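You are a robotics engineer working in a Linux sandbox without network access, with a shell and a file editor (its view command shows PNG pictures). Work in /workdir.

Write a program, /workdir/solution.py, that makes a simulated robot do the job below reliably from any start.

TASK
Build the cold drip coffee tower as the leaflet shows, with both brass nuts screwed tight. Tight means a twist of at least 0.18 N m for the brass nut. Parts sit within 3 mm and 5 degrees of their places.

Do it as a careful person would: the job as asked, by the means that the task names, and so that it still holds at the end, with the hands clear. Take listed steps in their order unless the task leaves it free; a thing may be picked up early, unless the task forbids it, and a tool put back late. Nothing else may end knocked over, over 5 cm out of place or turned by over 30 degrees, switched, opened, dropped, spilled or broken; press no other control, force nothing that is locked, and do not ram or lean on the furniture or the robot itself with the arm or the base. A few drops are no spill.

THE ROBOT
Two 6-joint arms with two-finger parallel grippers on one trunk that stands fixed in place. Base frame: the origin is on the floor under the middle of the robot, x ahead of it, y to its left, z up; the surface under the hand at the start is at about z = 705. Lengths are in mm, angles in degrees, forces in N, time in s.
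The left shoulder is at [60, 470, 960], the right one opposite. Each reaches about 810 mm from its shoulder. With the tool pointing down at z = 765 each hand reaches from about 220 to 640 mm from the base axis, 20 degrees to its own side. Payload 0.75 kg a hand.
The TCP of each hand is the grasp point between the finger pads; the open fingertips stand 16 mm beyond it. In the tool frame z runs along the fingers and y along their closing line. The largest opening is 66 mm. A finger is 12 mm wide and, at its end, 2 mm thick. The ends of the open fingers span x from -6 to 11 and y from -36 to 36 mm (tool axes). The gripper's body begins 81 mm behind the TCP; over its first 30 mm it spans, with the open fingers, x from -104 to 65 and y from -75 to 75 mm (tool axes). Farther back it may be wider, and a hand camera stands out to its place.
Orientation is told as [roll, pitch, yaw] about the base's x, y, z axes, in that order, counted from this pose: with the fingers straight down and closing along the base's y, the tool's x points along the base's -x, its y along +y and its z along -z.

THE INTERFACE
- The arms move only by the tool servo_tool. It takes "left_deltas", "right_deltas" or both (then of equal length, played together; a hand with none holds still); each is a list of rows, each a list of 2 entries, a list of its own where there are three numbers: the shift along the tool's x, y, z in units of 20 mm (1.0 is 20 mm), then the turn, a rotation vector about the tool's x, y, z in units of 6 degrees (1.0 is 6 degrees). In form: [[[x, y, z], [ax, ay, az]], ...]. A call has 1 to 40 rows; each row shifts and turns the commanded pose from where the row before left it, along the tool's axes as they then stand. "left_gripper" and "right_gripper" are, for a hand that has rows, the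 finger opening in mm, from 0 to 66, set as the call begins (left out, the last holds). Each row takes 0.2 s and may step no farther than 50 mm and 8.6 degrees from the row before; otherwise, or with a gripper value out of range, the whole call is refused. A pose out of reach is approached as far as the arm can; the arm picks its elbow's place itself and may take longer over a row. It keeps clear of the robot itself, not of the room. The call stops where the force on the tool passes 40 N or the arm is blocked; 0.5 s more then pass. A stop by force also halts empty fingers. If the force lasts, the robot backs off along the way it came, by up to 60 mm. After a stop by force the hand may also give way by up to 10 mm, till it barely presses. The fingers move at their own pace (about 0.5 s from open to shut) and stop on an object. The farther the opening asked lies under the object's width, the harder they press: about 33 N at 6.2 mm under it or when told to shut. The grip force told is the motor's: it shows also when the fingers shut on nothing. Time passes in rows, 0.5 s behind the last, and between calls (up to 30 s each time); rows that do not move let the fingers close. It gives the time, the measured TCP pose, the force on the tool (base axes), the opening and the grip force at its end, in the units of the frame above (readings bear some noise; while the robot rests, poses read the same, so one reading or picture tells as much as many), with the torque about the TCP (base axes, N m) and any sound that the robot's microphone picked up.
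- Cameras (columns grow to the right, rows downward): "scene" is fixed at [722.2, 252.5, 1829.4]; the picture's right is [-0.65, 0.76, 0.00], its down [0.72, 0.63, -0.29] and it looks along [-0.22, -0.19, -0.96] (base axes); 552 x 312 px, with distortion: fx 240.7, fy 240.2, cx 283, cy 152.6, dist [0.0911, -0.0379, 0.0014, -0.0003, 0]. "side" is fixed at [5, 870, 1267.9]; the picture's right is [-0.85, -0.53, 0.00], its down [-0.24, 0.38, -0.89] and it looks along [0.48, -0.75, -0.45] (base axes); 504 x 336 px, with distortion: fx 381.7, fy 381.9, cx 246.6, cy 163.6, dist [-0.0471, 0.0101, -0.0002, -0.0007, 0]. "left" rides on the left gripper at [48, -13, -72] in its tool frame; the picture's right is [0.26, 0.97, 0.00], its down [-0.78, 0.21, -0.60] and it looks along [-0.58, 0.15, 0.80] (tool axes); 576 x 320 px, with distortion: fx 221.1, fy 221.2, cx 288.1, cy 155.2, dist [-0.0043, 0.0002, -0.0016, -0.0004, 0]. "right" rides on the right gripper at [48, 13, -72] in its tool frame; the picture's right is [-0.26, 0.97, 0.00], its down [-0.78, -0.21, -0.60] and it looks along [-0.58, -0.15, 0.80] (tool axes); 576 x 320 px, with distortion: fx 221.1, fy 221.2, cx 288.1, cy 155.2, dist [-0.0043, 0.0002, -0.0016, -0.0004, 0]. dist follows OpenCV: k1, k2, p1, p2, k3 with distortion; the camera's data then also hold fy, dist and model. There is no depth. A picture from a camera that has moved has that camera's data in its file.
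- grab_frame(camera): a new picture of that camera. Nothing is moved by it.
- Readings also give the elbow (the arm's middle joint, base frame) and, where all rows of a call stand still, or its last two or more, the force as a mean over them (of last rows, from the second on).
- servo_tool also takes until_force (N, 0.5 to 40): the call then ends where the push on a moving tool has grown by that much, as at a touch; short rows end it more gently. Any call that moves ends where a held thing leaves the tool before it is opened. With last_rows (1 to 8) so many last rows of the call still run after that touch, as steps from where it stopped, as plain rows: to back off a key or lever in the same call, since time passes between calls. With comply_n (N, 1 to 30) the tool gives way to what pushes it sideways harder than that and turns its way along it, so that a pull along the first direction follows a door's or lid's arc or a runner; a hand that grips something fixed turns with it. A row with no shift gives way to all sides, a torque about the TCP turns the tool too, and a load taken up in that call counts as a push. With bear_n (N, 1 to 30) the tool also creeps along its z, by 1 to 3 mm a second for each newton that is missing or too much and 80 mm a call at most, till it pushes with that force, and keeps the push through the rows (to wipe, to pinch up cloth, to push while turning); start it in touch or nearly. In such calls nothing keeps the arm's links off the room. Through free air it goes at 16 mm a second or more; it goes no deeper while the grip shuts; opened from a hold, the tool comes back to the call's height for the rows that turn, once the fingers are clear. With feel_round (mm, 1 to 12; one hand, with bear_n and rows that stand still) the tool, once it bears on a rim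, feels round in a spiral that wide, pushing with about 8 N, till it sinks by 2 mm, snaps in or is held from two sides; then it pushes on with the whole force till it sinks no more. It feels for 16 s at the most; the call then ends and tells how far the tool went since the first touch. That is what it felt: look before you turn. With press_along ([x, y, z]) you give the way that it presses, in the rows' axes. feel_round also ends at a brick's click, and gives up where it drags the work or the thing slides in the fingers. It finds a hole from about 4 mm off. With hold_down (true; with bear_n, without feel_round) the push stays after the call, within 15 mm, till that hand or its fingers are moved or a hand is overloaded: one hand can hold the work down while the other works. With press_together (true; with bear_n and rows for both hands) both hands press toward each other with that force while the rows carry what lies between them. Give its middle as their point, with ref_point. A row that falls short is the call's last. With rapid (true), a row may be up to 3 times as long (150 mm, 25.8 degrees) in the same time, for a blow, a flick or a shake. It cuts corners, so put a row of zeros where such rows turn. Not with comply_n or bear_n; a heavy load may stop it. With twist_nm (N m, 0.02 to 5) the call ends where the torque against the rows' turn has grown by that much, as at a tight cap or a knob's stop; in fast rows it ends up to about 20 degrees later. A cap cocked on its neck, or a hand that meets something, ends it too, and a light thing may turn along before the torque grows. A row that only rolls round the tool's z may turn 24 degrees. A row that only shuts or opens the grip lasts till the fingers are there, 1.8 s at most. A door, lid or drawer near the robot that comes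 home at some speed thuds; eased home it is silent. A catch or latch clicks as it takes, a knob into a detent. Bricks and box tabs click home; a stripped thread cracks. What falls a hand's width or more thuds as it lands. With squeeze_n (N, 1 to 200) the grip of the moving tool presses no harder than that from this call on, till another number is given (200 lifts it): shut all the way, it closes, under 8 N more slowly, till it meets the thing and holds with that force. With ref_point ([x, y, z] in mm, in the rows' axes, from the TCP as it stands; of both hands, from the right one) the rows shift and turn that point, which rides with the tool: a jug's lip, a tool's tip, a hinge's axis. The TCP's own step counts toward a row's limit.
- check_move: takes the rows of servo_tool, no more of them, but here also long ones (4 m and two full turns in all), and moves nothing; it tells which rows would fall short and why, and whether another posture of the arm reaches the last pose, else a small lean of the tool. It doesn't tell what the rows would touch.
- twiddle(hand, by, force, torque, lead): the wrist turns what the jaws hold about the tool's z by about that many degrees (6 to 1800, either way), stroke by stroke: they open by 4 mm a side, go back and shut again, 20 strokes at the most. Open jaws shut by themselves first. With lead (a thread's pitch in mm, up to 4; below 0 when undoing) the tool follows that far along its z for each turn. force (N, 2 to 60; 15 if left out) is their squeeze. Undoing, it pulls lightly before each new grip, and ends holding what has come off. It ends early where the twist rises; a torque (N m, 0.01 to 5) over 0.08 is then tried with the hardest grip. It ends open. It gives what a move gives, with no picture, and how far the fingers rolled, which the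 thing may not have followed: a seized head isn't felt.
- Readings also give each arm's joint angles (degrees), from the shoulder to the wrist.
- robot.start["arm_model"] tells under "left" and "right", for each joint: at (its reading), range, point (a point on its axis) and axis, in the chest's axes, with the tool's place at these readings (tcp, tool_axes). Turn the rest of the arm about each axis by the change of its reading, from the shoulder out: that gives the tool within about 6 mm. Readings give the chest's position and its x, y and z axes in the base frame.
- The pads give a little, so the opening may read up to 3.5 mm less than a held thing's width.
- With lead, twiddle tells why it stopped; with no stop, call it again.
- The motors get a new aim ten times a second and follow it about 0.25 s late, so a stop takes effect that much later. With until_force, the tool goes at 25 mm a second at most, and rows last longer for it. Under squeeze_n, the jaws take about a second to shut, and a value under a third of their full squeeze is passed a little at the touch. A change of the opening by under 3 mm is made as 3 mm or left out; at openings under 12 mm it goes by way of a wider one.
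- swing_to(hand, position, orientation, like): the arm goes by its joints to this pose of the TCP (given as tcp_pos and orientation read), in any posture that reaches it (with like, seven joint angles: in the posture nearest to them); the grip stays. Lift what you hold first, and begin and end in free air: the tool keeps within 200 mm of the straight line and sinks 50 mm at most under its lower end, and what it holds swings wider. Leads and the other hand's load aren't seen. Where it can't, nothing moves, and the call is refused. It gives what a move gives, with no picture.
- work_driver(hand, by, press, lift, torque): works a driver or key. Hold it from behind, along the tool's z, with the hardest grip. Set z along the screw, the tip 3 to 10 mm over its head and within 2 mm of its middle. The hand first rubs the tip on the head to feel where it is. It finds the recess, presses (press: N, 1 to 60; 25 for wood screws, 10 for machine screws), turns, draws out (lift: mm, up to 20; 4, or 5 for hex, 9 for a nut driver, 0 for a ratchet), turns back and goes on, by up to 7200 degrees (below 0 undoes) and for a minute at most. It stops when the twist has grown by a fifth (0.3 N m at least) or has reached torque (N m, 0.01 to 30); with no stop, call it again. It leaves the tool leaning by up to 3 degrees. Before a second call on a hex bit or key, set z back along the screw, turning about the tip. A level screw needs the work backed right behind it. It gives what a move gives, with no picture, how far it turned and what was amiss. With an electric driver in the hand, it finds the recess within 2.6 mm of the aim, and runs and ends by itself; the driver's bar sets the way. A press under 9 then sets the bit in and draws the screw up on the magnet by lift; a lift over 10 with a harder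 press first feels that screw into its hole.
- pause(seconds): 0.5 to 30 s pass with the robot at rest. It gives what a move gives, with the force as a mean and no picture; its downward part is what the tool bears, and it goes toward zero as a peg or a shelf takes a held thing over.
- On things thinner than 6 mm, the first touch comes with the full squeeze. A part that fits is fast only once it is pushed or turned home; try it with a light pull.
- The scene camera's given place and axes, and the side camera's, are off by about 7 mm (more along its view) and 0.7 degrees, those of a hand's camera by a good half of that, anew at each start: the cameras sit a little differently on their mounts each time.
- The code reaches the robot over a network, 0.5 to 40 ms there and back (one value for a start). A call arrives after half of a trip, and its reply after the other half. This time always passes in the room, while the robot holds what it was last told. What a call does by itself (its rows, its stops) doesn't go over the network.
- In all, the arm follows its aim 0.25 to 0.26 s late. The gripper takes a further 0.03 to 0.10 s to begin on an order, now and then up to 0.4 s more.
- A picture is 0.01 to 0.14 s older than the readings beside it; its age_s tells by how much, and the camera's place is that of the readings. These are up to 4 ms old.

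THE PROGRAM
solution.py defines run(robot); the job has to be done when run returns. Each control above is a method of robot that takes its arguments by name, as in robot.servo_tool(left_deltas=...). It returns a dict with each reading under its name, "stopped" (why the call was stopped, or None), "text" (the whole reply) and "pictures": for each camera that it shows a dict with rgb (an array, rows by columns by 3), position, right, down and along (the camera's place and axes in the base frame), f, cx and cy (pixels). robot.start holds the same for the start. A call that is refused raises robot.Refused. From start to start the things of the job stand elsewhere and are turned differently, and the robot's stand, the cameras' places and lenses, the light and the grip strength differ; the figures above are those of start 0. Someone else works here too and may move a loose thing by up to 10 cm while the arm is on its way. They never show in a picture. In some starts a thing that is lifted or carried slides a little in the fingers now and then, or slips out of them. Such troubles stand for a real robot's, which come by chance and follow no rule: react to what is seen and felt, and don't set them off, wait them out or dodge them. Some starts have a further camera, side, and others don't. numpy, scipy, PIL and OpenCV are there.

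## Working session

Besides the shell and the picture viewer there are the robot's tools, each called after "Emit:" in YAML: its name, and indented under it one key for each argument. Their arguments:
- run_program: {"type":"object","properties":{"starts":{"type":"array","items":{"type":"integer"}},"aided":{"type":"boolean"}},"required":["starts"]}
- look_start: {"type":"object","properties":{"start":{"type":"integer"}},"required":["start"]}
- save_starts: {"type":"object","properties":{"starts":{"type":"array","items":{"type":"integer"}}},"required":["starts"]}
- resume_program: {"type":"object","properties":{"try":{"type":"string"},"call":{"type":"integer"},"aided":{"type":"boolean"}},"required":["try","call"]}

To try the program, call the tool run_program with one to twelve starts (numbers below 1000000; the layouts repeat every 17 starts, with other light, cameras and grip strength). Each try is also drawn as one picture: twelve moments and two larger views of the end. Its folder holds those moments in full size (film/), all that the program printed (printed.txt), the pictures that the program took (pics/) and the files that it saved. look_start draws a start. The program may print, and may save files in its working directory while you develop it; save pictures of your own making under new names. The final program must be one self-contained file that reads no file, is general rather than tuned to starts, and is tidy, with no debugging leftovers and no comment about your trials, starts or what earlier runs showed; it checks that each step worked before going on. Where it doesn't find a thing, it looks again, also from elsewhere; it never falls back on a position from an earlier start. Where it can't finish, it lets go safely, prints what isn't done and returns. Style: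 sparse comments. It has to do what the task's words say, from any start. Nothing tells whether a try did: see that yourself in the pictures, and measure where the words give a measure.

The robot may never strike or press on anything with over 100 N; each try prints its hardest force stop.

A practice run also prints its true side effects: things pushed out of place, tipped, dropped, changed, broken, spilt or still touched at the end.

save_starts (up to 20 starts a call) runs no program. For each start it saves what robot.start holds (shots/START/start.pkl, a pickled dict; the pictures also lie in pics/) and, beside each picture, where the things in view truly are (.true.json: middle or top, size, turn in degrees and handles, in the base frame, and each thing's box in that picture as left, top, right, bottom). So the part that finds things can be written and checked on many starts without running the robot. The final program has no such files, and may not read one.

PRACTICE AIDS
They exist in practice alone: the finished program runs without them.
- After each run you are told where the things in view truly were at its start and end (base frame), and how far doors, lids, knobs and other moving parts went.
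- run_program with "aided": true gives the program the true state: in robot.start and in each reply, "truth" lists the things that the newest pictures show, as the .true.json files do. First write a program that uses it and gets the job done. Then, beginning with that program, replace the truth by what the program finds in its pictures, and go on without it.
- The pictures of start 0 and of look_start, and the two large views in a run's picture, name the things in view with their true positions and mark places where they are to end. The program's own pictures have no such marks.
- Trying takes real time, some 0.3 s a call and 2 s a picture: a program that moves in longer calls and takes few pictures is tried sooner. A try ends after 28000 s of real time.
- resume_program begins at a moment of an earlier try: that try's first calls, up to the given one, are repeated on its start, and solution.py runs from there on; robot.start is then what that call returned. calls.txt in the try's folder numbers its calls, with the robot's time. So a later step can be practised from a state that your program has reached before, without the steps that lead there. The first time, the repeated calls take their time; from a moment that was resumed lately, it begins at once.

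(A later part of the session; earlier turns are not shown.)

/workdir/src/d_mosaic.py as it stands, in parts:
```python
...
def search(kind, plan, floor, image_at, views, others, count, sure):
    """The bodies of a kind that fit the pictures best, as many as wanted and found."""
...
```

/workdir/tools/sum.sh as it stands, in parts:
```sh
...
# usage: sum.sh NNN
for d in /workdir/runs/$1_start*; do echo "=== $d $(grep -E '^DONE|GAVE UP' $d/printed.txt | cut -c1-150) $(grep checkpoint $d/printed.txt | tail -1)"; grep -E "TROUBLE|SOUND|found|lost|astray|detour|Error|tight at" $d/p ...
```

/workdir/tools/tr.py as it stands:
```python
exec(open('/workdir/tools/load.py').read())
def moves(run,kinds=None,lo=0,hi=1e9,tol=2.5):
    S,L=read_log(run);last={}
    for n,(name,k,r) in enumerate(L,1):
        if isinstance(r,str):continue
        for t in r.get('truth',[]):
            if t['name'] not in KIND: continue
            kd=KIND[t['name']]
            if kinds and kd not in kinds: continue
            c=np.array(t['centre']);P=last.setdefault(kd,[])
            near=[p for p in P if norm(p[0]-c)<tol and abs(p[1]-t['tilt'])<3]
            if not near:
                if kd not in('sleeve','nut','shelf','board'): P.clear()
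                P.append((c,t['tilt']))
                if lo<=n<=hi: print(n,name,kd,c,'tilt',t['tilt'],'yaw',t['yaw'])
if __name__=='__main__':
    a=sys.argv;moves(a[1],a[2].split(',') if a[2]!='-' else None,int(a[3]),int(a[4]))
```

```bash
cd /workdir && cat src/e_arm.py; cat tools/calls.py
```

```text
# ---------------------------------------------------------------- moving an arm

STILL = [[0.0, 0.0, 0.0], [0.0, 0.0, 0.0]]
OPEN = 66.0


class Arm(Chain):
    """An arm that is steered in true poses, with its joints' sag and friction made up for."""

    def __init__(self, robot, name, arms):
        super().__init__(robot.start, name)
        self.robot, self.name, self.arms = robot, name, arms
        self.side = 1 if name == "left" else -1
        self.aim, self.way = None, np.ones(6)
        self.held, self.hold, self.style = None, None, None
        self.learnt = np.zeros((2, 6))
        self.note(robot.start)

    def note(self, reply):
        self.told = self.read(reply, self.name)
        self.opening = float(reply[self.name + "_opening"])

    def call(self, control, **options):
        try:
            reply = getattr(self.robot, control)(**options)
        except self.robot.Refused as refusal:
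            raise Trouble(f"the {self.name} arm refused a move: {refusal}")
        for arm in self.arms:
            arm.note(reply)
        return reply

    @property
    def q(self):
        return self.told + self.offsets

    @property
    def T(self):
        return self.fk(self.q)

    def lag(self, q, way):
        """How far the joints stay from their command when they last moved that way."""
        load = self.load(q)
        friction = rad([0.33, 0.3, 0.35, 0.25, 0.15, 0.5] + abs(load) * [0, 0.06, 0.04, 0, 0, 0])
        learnt = self.learnt[0] * (1 - way) / 2 + self.learnt[1] * (1 + way) / 2
        return rad(load * [0, 0.125, 0.13, 0.45, 0.4, 0]) - friction * way + learnt

    def load(self, q):
        T, axes, points = self.links(q)
        masses = [(0.8, points[1:3].mean(0), 2), (0.9, points[2:4].mean(0), 3), (1.1, (points[5] + T[:3, 3]) / 2, 5)]
        return sum(m * 0.00981 * (np.cross(EZ, at - points) * axes).sum(1) * (np.arange(6) < n) for m, at, n in masses)

    def reach(self, T):
        q = self.ik(T)
        if q is None:
            raise Trouble(f"a pose is out of the {self.name} arm's reach")
        return q

    def learn(self, T, gain=0.6):
        """Takes what the arm misses a pose by into the lag, little of the restless height; gives that miss."""
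        error = difference(self.T, T)[:3]
        miss = self.q - self.reach(shifted(T, 0.4 * error[2] * EZ))
        if abs(miss).max() < rad(2.5):
            self.learnt[(self.way > 0).astype(int), np.arange(6)] += gain * miss
            self.learnt = self.learnt.clip(-rad(1.2), rad(1.2))
        return error

    def aims_through(self, poses, bias=0.0):
        postures, aims = [self.reach(T) for T in poses], []
        for a, b in zip(postures, postures[1:]):
            self.way = np.where(abs(b - a) > rad(0.1) / len(poses), np.sign(b - a), self.way)
            aims.append(self.command(b + bias, self.way))
        return aims

    def advance(self, step, stride=4.0):
        """Shifts the tool on from where it stands, keeping the joints' present lead."""
        T, n = self.T, int(norm(step) / stride) + 1
        bias = self.reach(self.aim) - self.reach(self.command(self.q, self.way))
        return self.send(self.aims_through([shifted(T, step * k / n) for k in range(n + 1)], bias), 1)

    def line(self, T, stride=10.0, start=None, rest=1, **options):
        """Moves the tool straight to a pose."""
        start = self.T if start is None else start
        x = difference(T, start)
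        n = int(max(norm(x[:3]), 3 * deg(norm(x[3:]))) / stride) + 1
        return self.send(self.aims_through([nudged(start, x * k / n) for k in range(n + 1)]), rest, **options)

    def glide(self, T, last=14.0):
        """Moves straight to a pose and corrects the lag shortly before it."""
        x = difference(T, self.T)
        near = nudged(T, -x * min(0.6, last / norm(x[:3])))
        self.line(near, 12)
        self.learn(near, 0.8)
        return self.line(T, 6, near)

    def sink(self, T, within=0.6, tries=4):
        """Comes down on a pose, every joint moving as it will go on, till the readings agree."""
        way = np.where(np.linalg.solve(self.jacobian(self.reach(T)), np.r_[-EZ, 0, 0, 0]) < 0, -1.0, 1.0)
        back = -rad([0.9, 1.5, 1.6, 1.2, 1.0, 1.6]) * way
        for attempt in range(tries):
            self.way = way
            self.send([self.command(self.reach(shifted(T, up * EZ)) + back * (k < 2), way)
                       for k, up in enumerate((14, 14, 14, 8.5, 4, 0))], 1)
            error = self.learn(T, 0.45 if attempt else 0.8)
            say("      sink", error)  # DEV
            if norm(error[:2]) < within * (1 + 0.2 * attempt) and abs(error[2]) < 4:
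                break

    def stir(self, T, radii):
        """Circles round a pose, once for each radius, and ends on it."""
        ring = [shifted(T, r * rz(a)[:, 0]) for r in radii for a in np.arange(8) * np.pi / 4]
        return self.send(self.aims_through([T] + ring + [T]), 1)

    def roll(self, angle, rest=0):
        """Turns the last joint alone; gives the twist that the tool then exerts."""
        n = int(abs(deg(angle)) / 23.9) + 1
        rows = [[[0, 0, 0], [0, 0, deg(angle) / n / 6]]] * n
        self.way[5], self.aim = np.sign(angle), self.aim @ pose(R=rz(angle))
        return -self.T[:3, 2] @ self.play(rows + [STILL] * rest)[self.name + "_wrist_torque"]

    def relax(self):
        self.send([self.command(self.q, np.zeros(6))], 1)

    def command(self, q, way):
        return self.fk(q - self.offsets - self.lag(q, way))

    def as_told(self, q):
        """The pose that holds this posture, as the robot itself reckons it."""
        return self.told_stand @ inverse(self.stand) @ self.command(q, np.zeros(6))

    def anchor(self):
        """Sets the commanded pose anew, to hold the arm where it is."""
        q = self.told - self.lag(self.q, np.zeros(6))
        self.aim, T = self.fk(q), self.as_told(self.q)
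        R = T[:3, :3] @ ry(np.pi)
        turns = deg([np.arctan2(R[2, 1], R[2, 2]), -np.arcsin(R[2, 0]), np.arctan2(R[1, 0], R[0, 0])])
        self.call("swing_to", hand=self.name, position=T[:3, 3].tolist(), orientation=turns.tolist(),
                  like=np.insert(deg(q) * self.signs, 2, 0).tolist())

    def astray(self):
        """Whether the arm stands farther from its command than sag and friction explain."""
        q = self.ik(self.aim)
        return q is None or abs(wrap(self.told - q - self.lag(self.q, self.way))).max() > rad(2.5)

    def rows(self, aims):
        rows = []
        for aim in aims:
            x = difference(aim, self.aim)
            n = int(max(norm(x[:3]) / 48, deg(norm(x[3:])) / 8.4)) + 1
            for _ in range(n):
                back = self.aim[:3, :3].T
                rows.append([(back @ x[:3] / n / 20).tolist(), (back @ deg(x[3:]) / n / 6).tolist()])
                self.aim = nudged(self.aim, x / n)
        return rows

    def play(self, rows, **options):
        for k in range(0, len(rows), 40):
            reply = self.call("servo_tool", **{self.name + "_deltas": rows[k:k + 40]}, **options)
            if reply["stopped"]:
                self.anchor()
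                raise Trouble(f"the {self.name} arm was stopped: {reply['stopped']}")
        return reply

    def send(self, aims, rest=0, **options):
        return self.play(self.rows(aims) + [STILL] * rest, **options)

    def follow(self, path, rest=1):
        """Goes through these postures, resting a moment at each."""
        aims, a, stride = [], self.q, 32.0 if self.held is None else 24.0
        for b in path:
            self.way = np.where(abs(b - a) > rad(0.05), np.sign(b - a), self.way)
            steps = np.linspace(a, b, 9)
            moves = np.array([difference(self.fk(v), self.fk(u)) for u, v in zip(steps, steps[1:])])
            n = int(8 * max(norm(moves[:, :3], axis=1).max() / stride, deg(norm(moves[:, 3:], axis=1)).max() / 7.5)) + 1
            aims += [self.command(a + (b - a) * min(k / n, 1), self.way) for k in range(1, n + 2)]
            a = b
        return self.send(aims, rest - 1)

    def grip(self, opening, rest=3, **options):
        return self.send([], rest, **{self.name + "_gripper": float(opening)}, **options)

    def look(self):
        picture = self.robot.grab_frame(camera=self.name)["pictures"][self.name]
        return View(picture, self, self.told.copy(), self.opening)

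    def hand_pose(self, x, y, z, heading, lean, roll=0):
        """A pose given for the right arm, mirrored for the left."""
        flip = -self.side
        return pose((x, y * flip, z), rz(rad(heading) * flip) @ rx(rad(roll) * flip) @ ry(rad(180 - lean)))


PARK = (260, -520, 1010, 0, 0)
SURVEY = [(220, -210, 990, 10, -5, -5), (410, -130, 1040, -10, -20, 5), (440, -50, 1010, -40, -5, 10),
          (420, -100, 1010, -70, -30, 20), (440, -510, 1010, -170, -35, 0), (450, -420, 1040, -20, -30, 20),
          (230, -210, 1010, 90, -25, -10), (400, -110, 1010, 140, -35, 15), (470, -520, 1040, 90, -10, 10),
          (450, -470, 1040, 170, -35, 20), (410, -520, 990, 110, -20, -10), (260, -560, 990, 10, -10, 20)]
exec(open('/workdir/tools/load.py').read())
S,L=read_log(sys.argv[1]);h=sys.argv[2]
for n,(name,k,r) in enumerate(L,1):
    if int(sys.argv[3])<=n<=int(sys.argv[4]) and not isinstance(r,str) and 'time' in r and (h+'_deltas' in k or k.get('hand')==h):
        print(n,name[:5],len(k.get(h+'_deltas',[])),k.get(h+'_gripper',''),'t',r['time'],np.array(r[h+'_tcp_pos']),np.array(r[h+'_orientation']),'F',np.array(r[h+'_force']),'op',r[h+'_opening'],(r['stopped'] or '')[:60])
```

```bash
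cd /workdir && cat > tools/stirs.py <<'EOF'
import glob,re,sys
for f in sorted(glob.glob('/workdir/runs/03[1-9]_*/printed.txt')):
    L=[l.rstrip() for l in open(f)];kind='';seen=set();n=0
    for i,l in enumerate(L):
        m=re.search(r'  (\w+) plan',l)
        if m: kind=m[1];n=0
        if 'stir (2' in l:
            n+=1
            if n>1: continue
            g=[x for x in L[i-1:i+8] if 'off ' in x and 'gate' in x][:3]
            k=[j for j in range(i,len(L)) if 'placed' in L[j] or 'TROUBLE' in L[j]][0]
            tot=sum('stir' in x for x in L[i:k])
            print(f.split('/')[-2][:3],f.split('start')[1][:2],kind,l.split()[0],'stirs',tot,' | '.join(re.sub(r'\s+',' ',x.split('gate')[1]) for x in g),'TROUBLE' if 'TROUBLE' in L[k] else '')
EOF
python tools/stirs.py | sort -k3,3 -s | cut -c1-200
```

```text
031 22 cup 284 stirs 1  [ 1.65 -2.53 -1.86] [ 0.57 0.29 -0. ] |  [ 0.13 -0.93 -5. ] [-0.64 -0.21 0. ] 
031 26 cup 206 stirs 1  [ 0.22 -0.5 -2.71] [-0.34 3.7 -0.01] |  [ 1.27 -0.29 -7.12] [ 0.06 -2.05 0. ] 
031 22 jar 104 stirs 1  [ 0.88 -1.46 -1.26] [-0.18 -0.59 0. ] |  [ 0.28 -1.11 -3.14] [-0.29 0.8 -0. ] 
032 42 jar 114 stirs 1  [ 0.36 -0.92 -1.67] [-0.3 0.06 -0. ] |  [ 0.96 -0.57 -2.4 ] [-0.25 -0.02 0. ] 
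033 51 jar 108 stirs 2  [ 0.78 -1.61 -1.37] [-0.4 -0.33 0. ] |  [ 1.16 -1.79 -1.04] [-0.25 -0.45 0. ] |  [ 1.1 -1.02 -3.34] [ 0.25 0.59 -0. ] 
032 33 lid 825 stirs 1  [ 3.79 0.03 -1.55] [ 0.57 -1.94 0. ] |  [ 0.93 0.15 -3.35] [ 0.12 -0.32 0. ] 
031 25 nut 864 stirs 1  [-0.02 0.28 -2.74] [-7.36 3.9 -0.01] |  [ 0.12 0.2 -7.18] [ 0.31 -0.1 -0. ] 
032 42 nut 676 stirs 1  [ 0.89 0.58 -1.13] [-5.85 3.72 0. ] |  [ 3.91 4.92 -6.04] [-1.2 0.73 0.01] 
033 63 nut 511 stirs 1  [ 0.06 0.49 -1.25] [-4.59 2.18 0.06] |  [-0.05 -0.23 -6.53] [-0.59 -0.22 0. ] 
034 70 nut 551 stirs 11  [ 0.09 -0.15 -0.99] [-1.97 2.65 0.02] |  [-0.76 -0.86 -3.98] [-19.02 11.34 0.29] |  [ 2.9 3.39 -0.77] [-3.26 3.77 0.02] 
034 71 nut 643 stirs 1  [-0.62 -4.3 0.42] [-1.67 3.47 -0. ] |  [ 0.41 0.34 -6.46] [ 0.13 -0.37 0. ] 
031 24 shelf 282 stirs 1  [ 0.24 0.5 -3.75] [ 1.15 -0.54 0.55] |  [-0.19 0.65 -8.86] [-0.27 0.03 -0.18] 
031 25 shelf 378 stirs 1  [-0.32 0.78 -0.75] [-0.3 -0.92 -0.08] |  [-0.68 1.1 -5.58] [-1.84 -0.9 0.75] 
031 32 shelf 198 stirs 1  [-0.52 0.88 -1.26] [-0.03 -0.1 0.01] |  [ 0.26 -0.5 -5.67] [-0.12 0.17 -0.46] 
032 45 shelf 189 stirs 1  [-0.76 0.57 -2.18] [0.81 0.14 0.22] |  [ 0.79 0.48 -4.93] [ 0.39 -0.1 -0.11] 
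033 52 shelf 447 stirs 1  [-0. 0.93 -2.94] [ 2.31 -0.25 -0.39] |  [ 0.23 -0.69 -7.27] [ 0.17 0.1 -0.31] 
033 53 shelf 217 stirs 13  [2.27 2.23 2.62] [ 1.88 -0.05 -0.6 ] |  [-4.24 0.52 2.71] [ 1.12 -0.02 -0.01] |  [-4.32 3.5 2.64] [ 1.05 -0.4 0.03] TROUBLE
033 64 shelf 183 stirs 1  [ 1.48 1.12 -0.69] [ 0.04 -0.17 0.03] |  [ 1.7 0.39 -5.35] [-0.18 -0.42 0.07] 
034 71 shelf 195 stirs 1  [ 0.03 0.52 -7.79] [ 4.97 -0.11 -0.04] |  [ 0.08 -0.93 -9.34] [ 0.74 0.4 -0.48] 
034 76 shelf 378 stirs 2  [ 0.01 -0.18 -6.64] [-4.92 0.57 -0.37] |  [ 0.17 0.36 -3. ] [-5.98 0.26 -0.31] |  [ 1.72 1.75 -3.17] [-0.26 -0.82 0.36] 
032 49 sleeve 508 stirs 1  [ 0.07 0.56 -1.75] [-0.91 1.04 0. ] |  [ 0.52 -0.57 -8.85] [ 0.57 0.39 -0. ] 
032 57 sleeve 342 stirs 1  [-0.17 -0.39 1.74] [-2.06 1.36 0.01] |  [ 1.65 2.55 -5.99] [ 3.11 -2.3 -0.02] 
033 64 sleeve 358 stirs 2  [1.17 1.85 1.63] [-1.5 0.46 -0.02] |  [ 4.05 1.05 -8.77] [ 1.1 -1.86 0.01] |  [-1.18 0.3 4.09] [0.59 0.05 0.01] 
034 78 spreader 372 stirs 9  [ 0.55 -0.56 -2. ] [-0.26 -0.61 0. ] |  [ 0.66 0.06 -1.98] [-0.86 -0.13 0.01] |  [ 1.24 -1.39 -1.88] [-0.14 0.05 0. ] 
031 26 tank 719 stirs 1  [ 0.76 0.29 -1.07] [ 1.2 -0.18 -0.01] |  [-0.91 1.69 -8.02] [ 1.79 0.44 -0.02] 
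032 45 tank 721 stirs 1  [ 1.1 0.65 -0.71] [ 0.12 -0.14 -0. ] |  [ 0.02 -2.02 -8.5 ] [-0.47 0.24 0. ] 
033 63 tank 762 stirs 1  [ 1.76 -0.38 -0.91] [ 1.54 0.23 -0. ] |  [ 0.9 0.65 -8.16] [ 0.6 0.9 -0. ] 
033 65 tank 722 stirs 1  [ 0.63 -2.34 1.05] [ 2.33 1.24 -0.03] |  [ -0.64 0.24 -10.34] [ 0.96 0.78 -0.01] 
034 78 tank 976 stirs 1  [ 1.6 -0.47 -0.32] [ 2.06 0.84 -0.02] |  [-0.72 -0.97 -6.77] [-1.12 -0.05 0.01] 
034 79 tank 685 stirs 1  [ 0.12 -1.52 0.66] [ 2.05 0.9 -0.02] |  [-0.58 -2.65 -8.33] [ 0.62 0.71 -0. ] 
```

```bash
cd /workdir && python tools/calls.py 034_start70 right 545 570; python tools/tr.py 034_start70 nut 540 570
```

```text
546 servo 7  t 965.8 [357.9 -83.8 950.4] [ -3.4 -30.6  63. ] F [-2.1 -0.3  2.8] op 28.1 
549 servo 4  t 967.6 [358.8 -83.  943.9] [ -3.2 -31.1  62.7] F [-1.5 -0.3  9.2] op 28.1 
552 servo 18  t 972.2 [357.9 -82.6 939.3] [ -4.6 -34.3  63.8] F [-2.8 -5.5  0. ] op 28.1 
557 servo 20  t 974.3 [353.4 -77.6 937.1] [ -4.1 -49.   65.5] F [2.3 2.8 1.1] op 28.1 
560 servo 3  t 976.1 [362.4 -78.5 952.6] [ -3.7 -42.   64.1] F [-5.3 -7.  -2.8] op 28.1 
561 servo 7  t 978.0 [355.1 -80.3 946.8] [ -5.4 -46.2  66.1] F [0.  1.3 4.1] op 28.1 
562 servo 7  t 980.0 [355.8 -80.3 946.6] [ -5.7 -46.3  66.5] F [0.5 0.9 3.5] op 28.1 
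563 servo 7  t 981.9 [356.2 -81.  945.3] [ -6.  -46.   66.6] F [0.6 1.4 3.1] op 28.1 
564 servo 7  t 983.8 [355.9 -81.1 946.5] [ -6.  -46.2  66.7] F [-0.2  1.1  2.9] op 28.1 
567 servo 7  t 986.1 [357.6 -81.5 946.6] [ -3.2 -46.5  64.2] F [1.4 0.5 4.3] op 28.1 
568 servo 7  t 988.1 [356.2 -78.9 945.7] [ -3.4 -46.5  64.5] F [0.2 1.5 4.3] op 28.1 
569 servo 7  t 990.0 [354.8 -78.8 945.8] [ -3.4 -46.5  64.5] F [0.8 1.7 4.2] op 28.1 
570 servo 7  t 991.9 [355.6 -79.6 946. ] [ -3.4 -46.5  64.7] F [0.3 2.5 4.2] op 28.1 
540 servo_tool nut [359. -93. 939.] tilt 4 yaw 161.0
541 servo_tool nut [360. -91. 942.] tilt 4 yaw 161.0
549 servo_tool nut [361. -89. 935.] tilt 3 yaw 160.0
552 servo_tool nut [371.  58. 922.] tilt 0 yaw -163.0
552 servo_tool nut [361. -90. 931.] tilt 23 yaw 158.0
557 servo_tool nut [363. -89. 931.] tilt 29 yaw 157.0
560 servo_tool nut [368. -88. 947.] tilt 36 yaw 157.0
561 servo_tool nut [363. -91. 941.] tilt 32 yaw 157.0
567 servo_tool nut [366. -92. 941.] tilt 32 yaw 157.0
```

```bash
cd /workdir && sed -n '/checkpoint 5 /,/checkpoint 6 /p' runs/034_start78/printed.txt | sed 's/np.float64//g; s/array//g' | grep -v "measured\|sink" | cut -c1-130; python tools/tr.py 034_start78 spreader,filter 360 460 | cut -c1-100 | head -50; grep -n "spreader\|filter" src/b_shapes.py | cut -c1-260
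```

```text
== checkpoint 5 call 334 t 661 cpu 111
 334   spreader plan 13.8 left [414.72 532.31 718.83] 11.57 [-1.52  0.41 23.85] 28.0
 338     refit spreader [ 0.24 -1.28 -1.64] 0.57 148
 340     at grasp [-0.27 -0.99  0.1 ] 0.0
 341     opening 53.3
 347     palm room 32.76
 354     off gate [-0.34  0.32  8.47] [ 0.25 14.89 -0.04]
 359     off gate [1.08 1.59 6.19] [-0.86  0.26 -0.  ]
 363     off gate [ 1.26 -0.28  6.26] [ 0.01 -0.1   0.  ]
 366     off gate [ 1.85  0.87 -7.02] [ 0.04 -0.25  0.  ]
 369     off gate [0.99 0.98 3.15] [ 0.06 -0.24  0.  ]
 372     off gate [ 0.55 -0.56 -2.  ] [-0.26 -0.61  0.  ]
 372     stir (2, 3)
 375     off gate [ 0.66  0.06 -1.98] [-0.86 -0.13  0.01]
 375     stir (3, 4.5)
 378     off gate [ 1.24 -1.39 -1.88] [-0.14  0.05  0.  ]
 382     off gate [1.5  0.88 2.47] [ 0.1  -0.19  0.  ]
 385     off gate [ 0.65 -1.77 -1.36] [-0.7  -0.29  0.  ]
 385     stir (2, 3)
 388     off gate [ 0.71 -1.39 -1.44] [-0.46 -0.34  0.  ]
 388     stir (3, 4.5)
 391     off gate [ 1.54 -1.94 -1.78] [-0.52 -0.26  0.  ]
 395     off gate [1.26 0.78 3.83] [-0.06 -0.21  0.  ]
 398     off gate [ 1.38 -1.27 -1.82] [-0.24 -0.64  0.  ]
 398     stir (2, 3)
 401     off gate [ 1.27 -1.25 -1.75] [-0.34 -0.27  0.  ]
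 401     stir (3, 4.5)
 404     off gate [ 1.66 -1.53 -1.77] [-0.64 -0.2   0.  ]
 408     off gate [1.93 0.2  2.92] [-0.   -0.17  0.  ]
 411     off gate [ 3.12 -1.77 -1.69] [ 0.13 -0.82  0.  ]
 411     stir (2, 3)
 414     off gate [ 2.61 -0.59 -1.68] [-0.53 -0.4   0.  ]
 414     stir (3, 4.5)
 417     off gate [ 2.64 -0.92 -1.71] [-0.51 -0.49 -0.  ]
 421     off gate [0.78 0.71 2.57] [ 0.36 -0.02 -0.  ]
 424     off gate [ 0.52 -0.48 -1.76] [-0.35 -1.61  0.01]
 424     stir (2, 3)
 427     off gate [ 4.11 -0.93 -3.62] [-0.1   0.18 -0.  ]
 427     off seat [ 4.12 -0.9   2.59] [-0.1   0.18 -0.  ]
 430     off seat [ 3.35 -0.83  2.71] [ 0.1  -0.49  0.  ]
 434     placed [-0.1  -0.27  0.26] [ 0.13  0.96 -0.01]
== checkpoint 6 call 437 t 783 cpu 123
361 servo_tool spreader [361.  14. 903.] tilt 1 yaw -157.0
364 servo_tool spreader [361.  15. 890.] tilt 1 yaw -157.0
367 servo_tool spreader [361.  15. 879.] tilt 0 yaw -157.0
370 servo_tool spreader [361.  13. 874.] tilt 1 yaw -157.0
376 servo_tool filter [362.  12. 858.] tilt 3 yaw -174.0
376 servo_tool spreader [363.  11. 874.] tilt 1 yaw -157.0
379 servo_tool filter [361.  12. 857.] tilt 0 yaw -173.0
379 servo_tool spreader [361.  12. 884.] tilt 0 yaw -157.0
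380 servo_tool spreader [361.  14. 878.] tilt 1 yaw -157.0
383 servo_tool filter [362.  11. 859.] tilt 4 yaw -173.0
383 servo_tool spreader [362.  11. 874.] tilt 1 yaw -158.0
392 servo_tool filter [362.  13. 857.] tilt 0 yaw -173.0
392 servo_tool spreader [362.  12. 884.] tilt 1 yaw -158.0
393 servo_tool spreader [362.  14. 879.] tilt 1 yaw -158.0
396 servo_tool filter [363.  12. 858.] tilt 3 yaw -173.0
396 servo_tool spreader [362.  11. 874.] tilt 1 yaw -158.0
405 servo_tool filter [362.  11. 857.] tilt 0 yaw -171.0
405 servo_tool spreader [363.  11. 884.] tilt 1 yaw -159.0
406 servo_tool spreader [362.  13. 878.] tilt 1 yaw -159.0
409 servo_tool spreader [364.  12. 874.] tilt 1 yaw -159.0
418 servo_tool spreader [362.  12. 883.] tilt 1 yaw -159.0
419 servo_tool spreader [361.  13. 878.] tilt 0 yaw -159.0
422 servo_tool spreader [363.  12. 874.] tilt 1 yaw -159.0
431 servo_tool spreader [362.  14. 870.] tilt 0 yaw -162.0
156:    "filter": Shape([(0, 23, 0, 3), (0, 4, 3, 66)]),
157:    "spreader": Shape([(4.8, 23.3, 0, 6), (4.8, 27, 6, 15)]),
```

```bash
cd /workdir && sed -n '/checkpoint 8 /,/checkpoint 9 /p' runs/034_start77/printed.txt | sed 's/np.float64//g; s/array//g' | grep -v "measured\|sink" | cut -c1-170 | head -42; python tools/calls.py 034_start77 right 362 436 | cut -c1-130; python tools/tr.py 034_start77 shelf 355 440; for r in 031_start26 032_start43; do grep -A8 "detour.*609" runs/$r/printed.txt | sed 's/np.float64//g; s/array//g' | cut -c1-150; done
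```

```text
== checkpoint 8 call 362 t 664 cpu 86
 362   shelf plan -99 None [ 718.59 -378.18  717.53] 10.82 None None
 362   detour ((4.637097511482053), 'right', ([ 609.58, -397.79,  714.  ]), ([0., 0., 1.]), (29.999999999999993))
 366     refit shelf [-0.29  0.03  0.26] 0.62 242
 370     at grasp [ 0.37 -0.54  1.54] 0.0
 371     opening 0.0
!! TROUBLE call 371 t 682: the fingers missed the shelf @ install > lay > fetch > pick
 381   found [('shelf', ([ 731., -377.,  715.]), 9, (1.44))]
 388   found [('shelf', ([ 731., -377.,  715.]), 9, (1.61))]
 388     placed [ 325.37 -360.28 -193.79] [ 0.54  8.85 14.6 ]
 388   shelf plan -99 None [ 731.39 -377.05  715.15] 8.85 None None
 388   detour ((4.466500660343173), 'right', ([ 609.58, -397.79,  714.  ]), ([ 0., -0.,  1.]), (29.999999999999993))
 392     refit shelf [ 0.4   1.55 -1.23] 0.68 246
 400     at grasp [ 2.9  -0.77  5.2 ] 0.0
!! TROUBLE call 400 t 720: the hand does not get to the shelf @ install > lay > fetch > pick
 411   found [('shelf', ([ 731., -377.,  715.]), 8, (1.42))]
 418   found [('shelf', ([ 731., -377.,  715.]), 8, (1.58))]
 418     placed [ 325.26 -360.21 -194.  ] [ 0.51  8.49 14.48]
 418   shelf plan -99 None [ 731.25 -376.98  714.94] 8.48 None None
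 418   detour ((2.0568719000272373), 'right', ([ 609.58, -397.79,  714.  ]), ([0., 0., 1.]), (29.999999999999993))
 422     refit shelf [ 0.29 -0.63 -0.72] 0.7 229
 428     at grasp [1.48 0.31 4.58] 0.0
 429     opening 11.6
 444   found [('shelf', ([ 611., -395.,  718.]), 0, (1.78))]
 451   found [('shelf', ([ 611., -395.,  718.]), 0, (1.99))]
 451     placed [ 205.73 -378.47 -190.91] [-0.  -0.  43.5]
 451   shelf plan 9.94 right [ 610.98 -395.3   718.09] 0.0 [-1.39  0.   18.38] 10.0
 455     refit shelf [-0.11 -0.29  0.09] 0.75 238
 457     at grasp [-0.11  0.99 -0.91] 0.0
 458     opening 53.2
 464     palm room 49.86
 469     off gate [1.41 0.07 4.54] [ 0.05 -0.1   0.25]
 474     off gate [-0.15 -0.9   5.84] [0.15 0.13 0.1 ]
 477     off gate [ 1.21 -0.24 -4.06] [0.21 0.06 0.91]
 477     off seat [ 1.   -0.18 19.94] [0.21 0.06 0.91]
 480     off seat [-0.17  0.48  2.38] [ 0.03 -0.58 -0.5 ]
 483     off seat [0.19 1.05 0.4 ] [ 0.09 -0.46 -0.  ]
 487     placed [-0.54  0.56 -0.08] [-0.15 -0.5  -0.34]
== checkpoint 9 call 490 t 868 cpu 100
363 servo 4 24.0 t 666.8 [412.  -92.7 935.5] [ -0.8 -43.5  75.3] F [-0.7  0.8 -3.6] op 24.4 
364 servo 29  t 673.3 [ 678.7 -386.5  798.5] [ 20.5   3.  -77.2] F [2.8 0.9 3.2] op 24.4 
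365 servo 1  t 674.0 [ 678.6 -386.5  798.3] [ 20.5   3.  -77.2] F [2.7 0.  3.5] op 24.4 
367 servo 6  t 675.8 [ 695.4 -385.5  751.9] [ 19.2   3.6 -76.9] F [-20.   -1.3   4.3] op 24.4 
368 servo 4  t 677.1 [ 700.  -388.6  737.4] [ 18.5   3.  -76.8] F [-21.6  -1.2   4.1] op 24.4 
369 servo 3  t 678.2 [ 693.8 -390.7  743.4] [ 17.9   3.6 -77.8] F [22.3  2.  -6.7] op 24.4 
370 servo 4  t 679.5 [ 698.9 -389.5  737.4] [ 18.1   3.5 -77.6] F [-21.1  -3.1   4.4] op 24.4 
371 servo 8 0.0 t 681.9 [ 700.9 -388.5  739.1] [ 18.6   3.4 -77.6] F [ 1.9 -0.4  1.8] op 0.0 
373 swing 0  t 683.3 [ 699.7 -388.6  738.5] [ 18.4   3.4 -77.6] F [-11.2  -0.1   0.7] op 0.0 
374 servo 5  t 684.8 [ 690.9 -392.3  772.2] [ 17.9   3.1 -77.6] F [21.7  2.9 -5.6] op 0.0 
375 servo 1 66.0 t 686.0 [ 689.4 -393.2  772. ] [ 17.6   3.1 -77.5] F [17.4  1.6 -5.5] op 66.0 
376 servo 7  t 687.9 [ 653.6 -327.6  897.2] [ 18.6 -11.4 -72.4] F [16.5  4.  -1.1] op 66.0 
378 servo 15  t 691.6 [ 644.7 -387.6  901.9] [ -5.9 -12.6  26.7] F [ 6.1  2.  -2.3] op 66.0 
380 servo 13  t 694.8 [ 676.7 -445.9  903.7] [-16.5  -6.4 101.5] F [-8.7  0.3  0.2] op 66.0 
382 servo 1 66.0 t 696.1 [ 676.8 -446.   903.7] [-16.6  -6.4 101.5] F [-8.3 -0.1  0.5] op 66.0 
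383 servo 12  t 699.1 [ 657.4 -282.3  868.1] [  6.   50.6 137.6] F [1.  0.7 2.6] op 66.0 
385 servo 15  t 702.7 [ 651.1 -375.4  879.4] [-19.3  -4.   54. ] F [19.7  4.6 -1.7] op 66.0 
387 servo 10  t 705.3 [ 688.  -449.1  886.5] [-16.5  -6.3 101.3] F [-22.3   0.6  -0.9] op 66.0 
389 servo 4 24.0 t 708.2 [ 687.6 -447.9  886.7] [-16.5  -6.7 101.8] F [-21.4   0.9  -1. ] op 24.4 
390 servo 5  t 709.7 [ 690.7 -402.6  793.1] [-22.   -1.6 103.3] F [ 3.8 -0.7  4. ] op 24.4 
391 servo 1  t 710.4 [ 690.6 -402.6  792.8] [-22.   -1.6 103.3] F [ 4.2 -0.2  3.2] op 24.4 
393 servo 3  t 711.6 [ 694.3 -398.6  779.2] [-22.9  -1.6 103.5] F [-15.1  -2.1   3.4] op 24.4 
394 servo 4  t 712.9 [ 696.6 -392.7  767.1] [-23.9  -2.2 103.6] F [-13.4  -1.8   3.9] op 24.4 
395 servo 4  t 714.2 [ 702.7 -385.8  743.1] [-23.8  -2.1 103.6] F [-18.1  -2.7   4.4] op 24.4 
396 servo 4  t 715.6 [ 711.2 -381.8  735.3] [-24.2  -2.2 103.4] F [-20.4  -2.7   7.5] op 24.6 
397 servo 3  t 716.7 [ 700.7 -381.7  736.2] [-23.3  -2.6 103.4] F [ 6.2  0.9 -5.3] op 24.4 
398 servo 4  t 718.0 [ 710.7 -380.4  735.2] [-23.9  -2.4 103.8] F [-20.8  -2.9   8.3] op 24.6 
399 servo 3  t 719.1 [ 701.5 -384.   735.3] [-23.2  -2.3 103.2] F [21.2  4.  -6.4] op 24.4 
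400 servo 4  t 720.4 [ 712.  -381.7  735.1] [-24.1  -2.4 103.4] F [-19.7  -3.3  10.4] op 24.8 
402 swing 0  t 721.9 [ 712.1 -381.6  735.1] [-24.   -2.4 103.4] F [ 5.3 -0.1  1.3] op 24.6 
403 servo 3 46.6 t 723.2 [ 715.1 -381.2  739.9] [-24.9  -2.2 103.4] F [ 1.4 -0.7  1.2] op 46.0 
404 servo 5  t 724.7 [ 701.5 -384.3  771.5] [-24.1  -2.6 103.5] F [19.5  2.2 -6. ] op 46.8 
405 servo 1 66.0 t 725.6 [ 701.2 -385.7  771.4] [-23.9  -2.2 103.4] F [17.1  1.9 -6.2] op 65.6 
406 servo 12  t 728.6 [ 658.2 -284.2  876.7] [  7.1  50.2 138.4] F [-12.9  -8.   -0.3] op 65.6 
408 servo 15  t 732.2 [ 654.3 -375.3  896.3] [-19.4  -4.4  53.9] F [13.2  3.3 -1.3] op 65.6 
410 servo 10  t 734.8 [ 690.3 -445.   898.8] [-16.2  -6.8 101.8] F [-23.2   0.9  -2. ] op 65.6 
412 servo 1 66.0 t 736.2 [ 690.4 -445.   898.9] [-16.2  -6.8 101.8] F [-21.7   0.2  -1.3] op 65.6 
413 servo 12  t 739.2 [ 656.7 -282.5  858.4] [  7.4  50.  139.1] F [ 0.4 -0.4  3.8] op 65.6 
415 servo 15  t 742.8 [ 651.  -377.   878.4] [-19.2  -4.4  53.8] F [18.1  4.2 -1.3] op 65.6 
417 servo 10  t 745.4 [ 687.6 -446.9  883.2] [-16.1  -6.7 101.3] F [-22.5   1.1  -0.5] op 65.6 
419 servo 4 24.0 t 748.4 [ 688.9 -447.   883.4] [-16.5  -6.7 101.7] F [ 5.1 -0.5  1.7] op 24.4 
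420 servo 25  t 754.0 [ 682.3 -382.3  787.3] [ 21.8   1.7 -76.9] F [16.9  1.3 -4.3] op 24.4 
421 servo 1  t 754.8 [ 682.2 -381.6  787.4] [ 21.8   1.9 -77. ] F [15.8  1.3 -4.3] op 24.4 
423 servo 6  t 756.5 [ 704.2 -386.8  741.1] [ 23.3   1.9 -77.1] F [-19.1  -1.3   5.3] op 24.4 
424 servo 4  t 757.8 [ 711.4 -386.4  734.7] [ 23.9   1.8 -76.9] F [-18.4  -0.8   9.2] op 24.6 
425 servo 3  t 759.0 [ 703.  -392.3  737. ] [ 23.3   1.9 -77. ] F [21.6  2.7 -6.6] op 24.4 
426 servo 4  t 760.3 [ 711.6 -390.6  734.8] [ 23.9   1.8 -77.1] F [-19.8  -3.2   8.7] op 24.6 
427 servo 3  t 761.4 [ 703.4 -389.7  736.9] [ 23.    1.5 -76.7] F [22.1  2.  -6.9] op 24.4 
428 servo 4  t 762.7 [ 711.8 -388.2  734.7] [ 23.8   1.7 -76.7] F [-19.7  -2.1  11.9] op 24.6 
429 servo 8 0.0 t 765.0 [ 712.9 -387.4  734.3] [ 24.    1.5 -76.8] F [-14.7  -3.    8.6] op 11.6 
430 servo 7  t 767.0 [ 708.3 -387.3  771.2] [ 22.9   1.5 -76.4] F [21.4  0.9 -6.2] op 10.6 
431 servo 18  t 771.1 [ 593.9 -422.6  774.2] [ 30.1   0.3 -46.7] F [ 2.3 -0.8  1.4] op 10.6 
432 servo 3  t 772.2 [ 594.2 -422.6  748. ] [ 29.9   0.4 -46.5] F [-9.8  0.   4. ] op 10.6 
433 servo 4  t 773.5 [ 597.2 -419.7  735.4] [ 30.6  -0.1 -46.9] F [-9.5 -0.4  5. ] op 10.6 
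434 servo 3 24.0 t 775.3 [ 596.9 -420.2  735.1] [ 30.4  -0.3 -46.8] F [-1.1 -0.4 -0.8] op 23.6 
435 servo 8  t 777.4 [ 561.4 -435.7  789. ] [ 29.9   0.2 -46.7] F [ 8.5  0.2 -6.7] op 23.6 
436 servo 1 66.0 t 778.9 [ 561.7 -435.2  789.4] [ 30.1   0.3 -46.8] F [1.5 0.3 0.3] op 66.0 
371 servo_tool shelf [ 737. -378.  717.] tilt 8 yaw 105.0
429 servo_tool shelf [ 739. -378.  722.] tilt 5 yaw 103.0
430 servo_tool shelf [ 734. -377.  761.] tilt 16 yaw 104.0
431 servo_tool shelf [ 611. -400.  768.] tilt 24 yaw 133.0
432 servo_tool shelf [ 612. -400.  742.] tilt 24 yaw 134.0
433 servo_tool shelf [ 615. -397.  730.] tilt 26 yaw 134.0
434 servo_tool shelf [ 616. -396.  719.] tilt 0 yaw 134.0
 345   detour ((5.077938380410475), 'right', ([ 609.79, -397.19,  714.  ]), ([0., 0., 1.]), (29.999999999999993))
 349     refit shelf [ 0.57 -0.9  -1.82] 0.64 247
 351     at grasp [-0.19 -0.12  1.26] 0.0
 352     opening 12.8
 367   found [('shelf', ([ 610., -397.,  718.]), 0, (1.79))]
 374   found [('shelf', ([ 610., -397.,  718.]), 0, (2.0))]
 374     placed [ 210.79 -379.23 -191.3 ] [ 0.   -0.   43.79]
 374   shelf plan 10.37 right [ 609.94 -396.79  717.7 ] 0.0 [-2.2   0.   18.23] 5.0
 378     refit shelf [-0.18 -0.26  0.  ] 0.78 238
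 348   detour ((5.914603601187888), 'right', ([ 609.26, -396.66,  714.  ]), ([0., 0., 1.]), (29.999999999999993))
 352     refit shelf [ 0.08  0.15 -0.98] 0.64 218
 354     at grasp [-0.58 -0.48 -0.59] 0.0
 355     opening 10.6
 370   found [('shelf', ([ 611., -396.,  715.]), 0, (1.62))]
 377   found [('shelf', ([ 611., -396.,  715.]), 0, (1.84))]
 377     placed [ 206.4 -379.3 -193.6] [-0.    0.   43.91]
 377   shelf plan 8.91 right [ 610.92 -395.96  715.4 ] 0.0 [-2.2   0.   18.23] 5.0
 381     refit shelf [-1.06  0.41  0.19] 0.74 216
```

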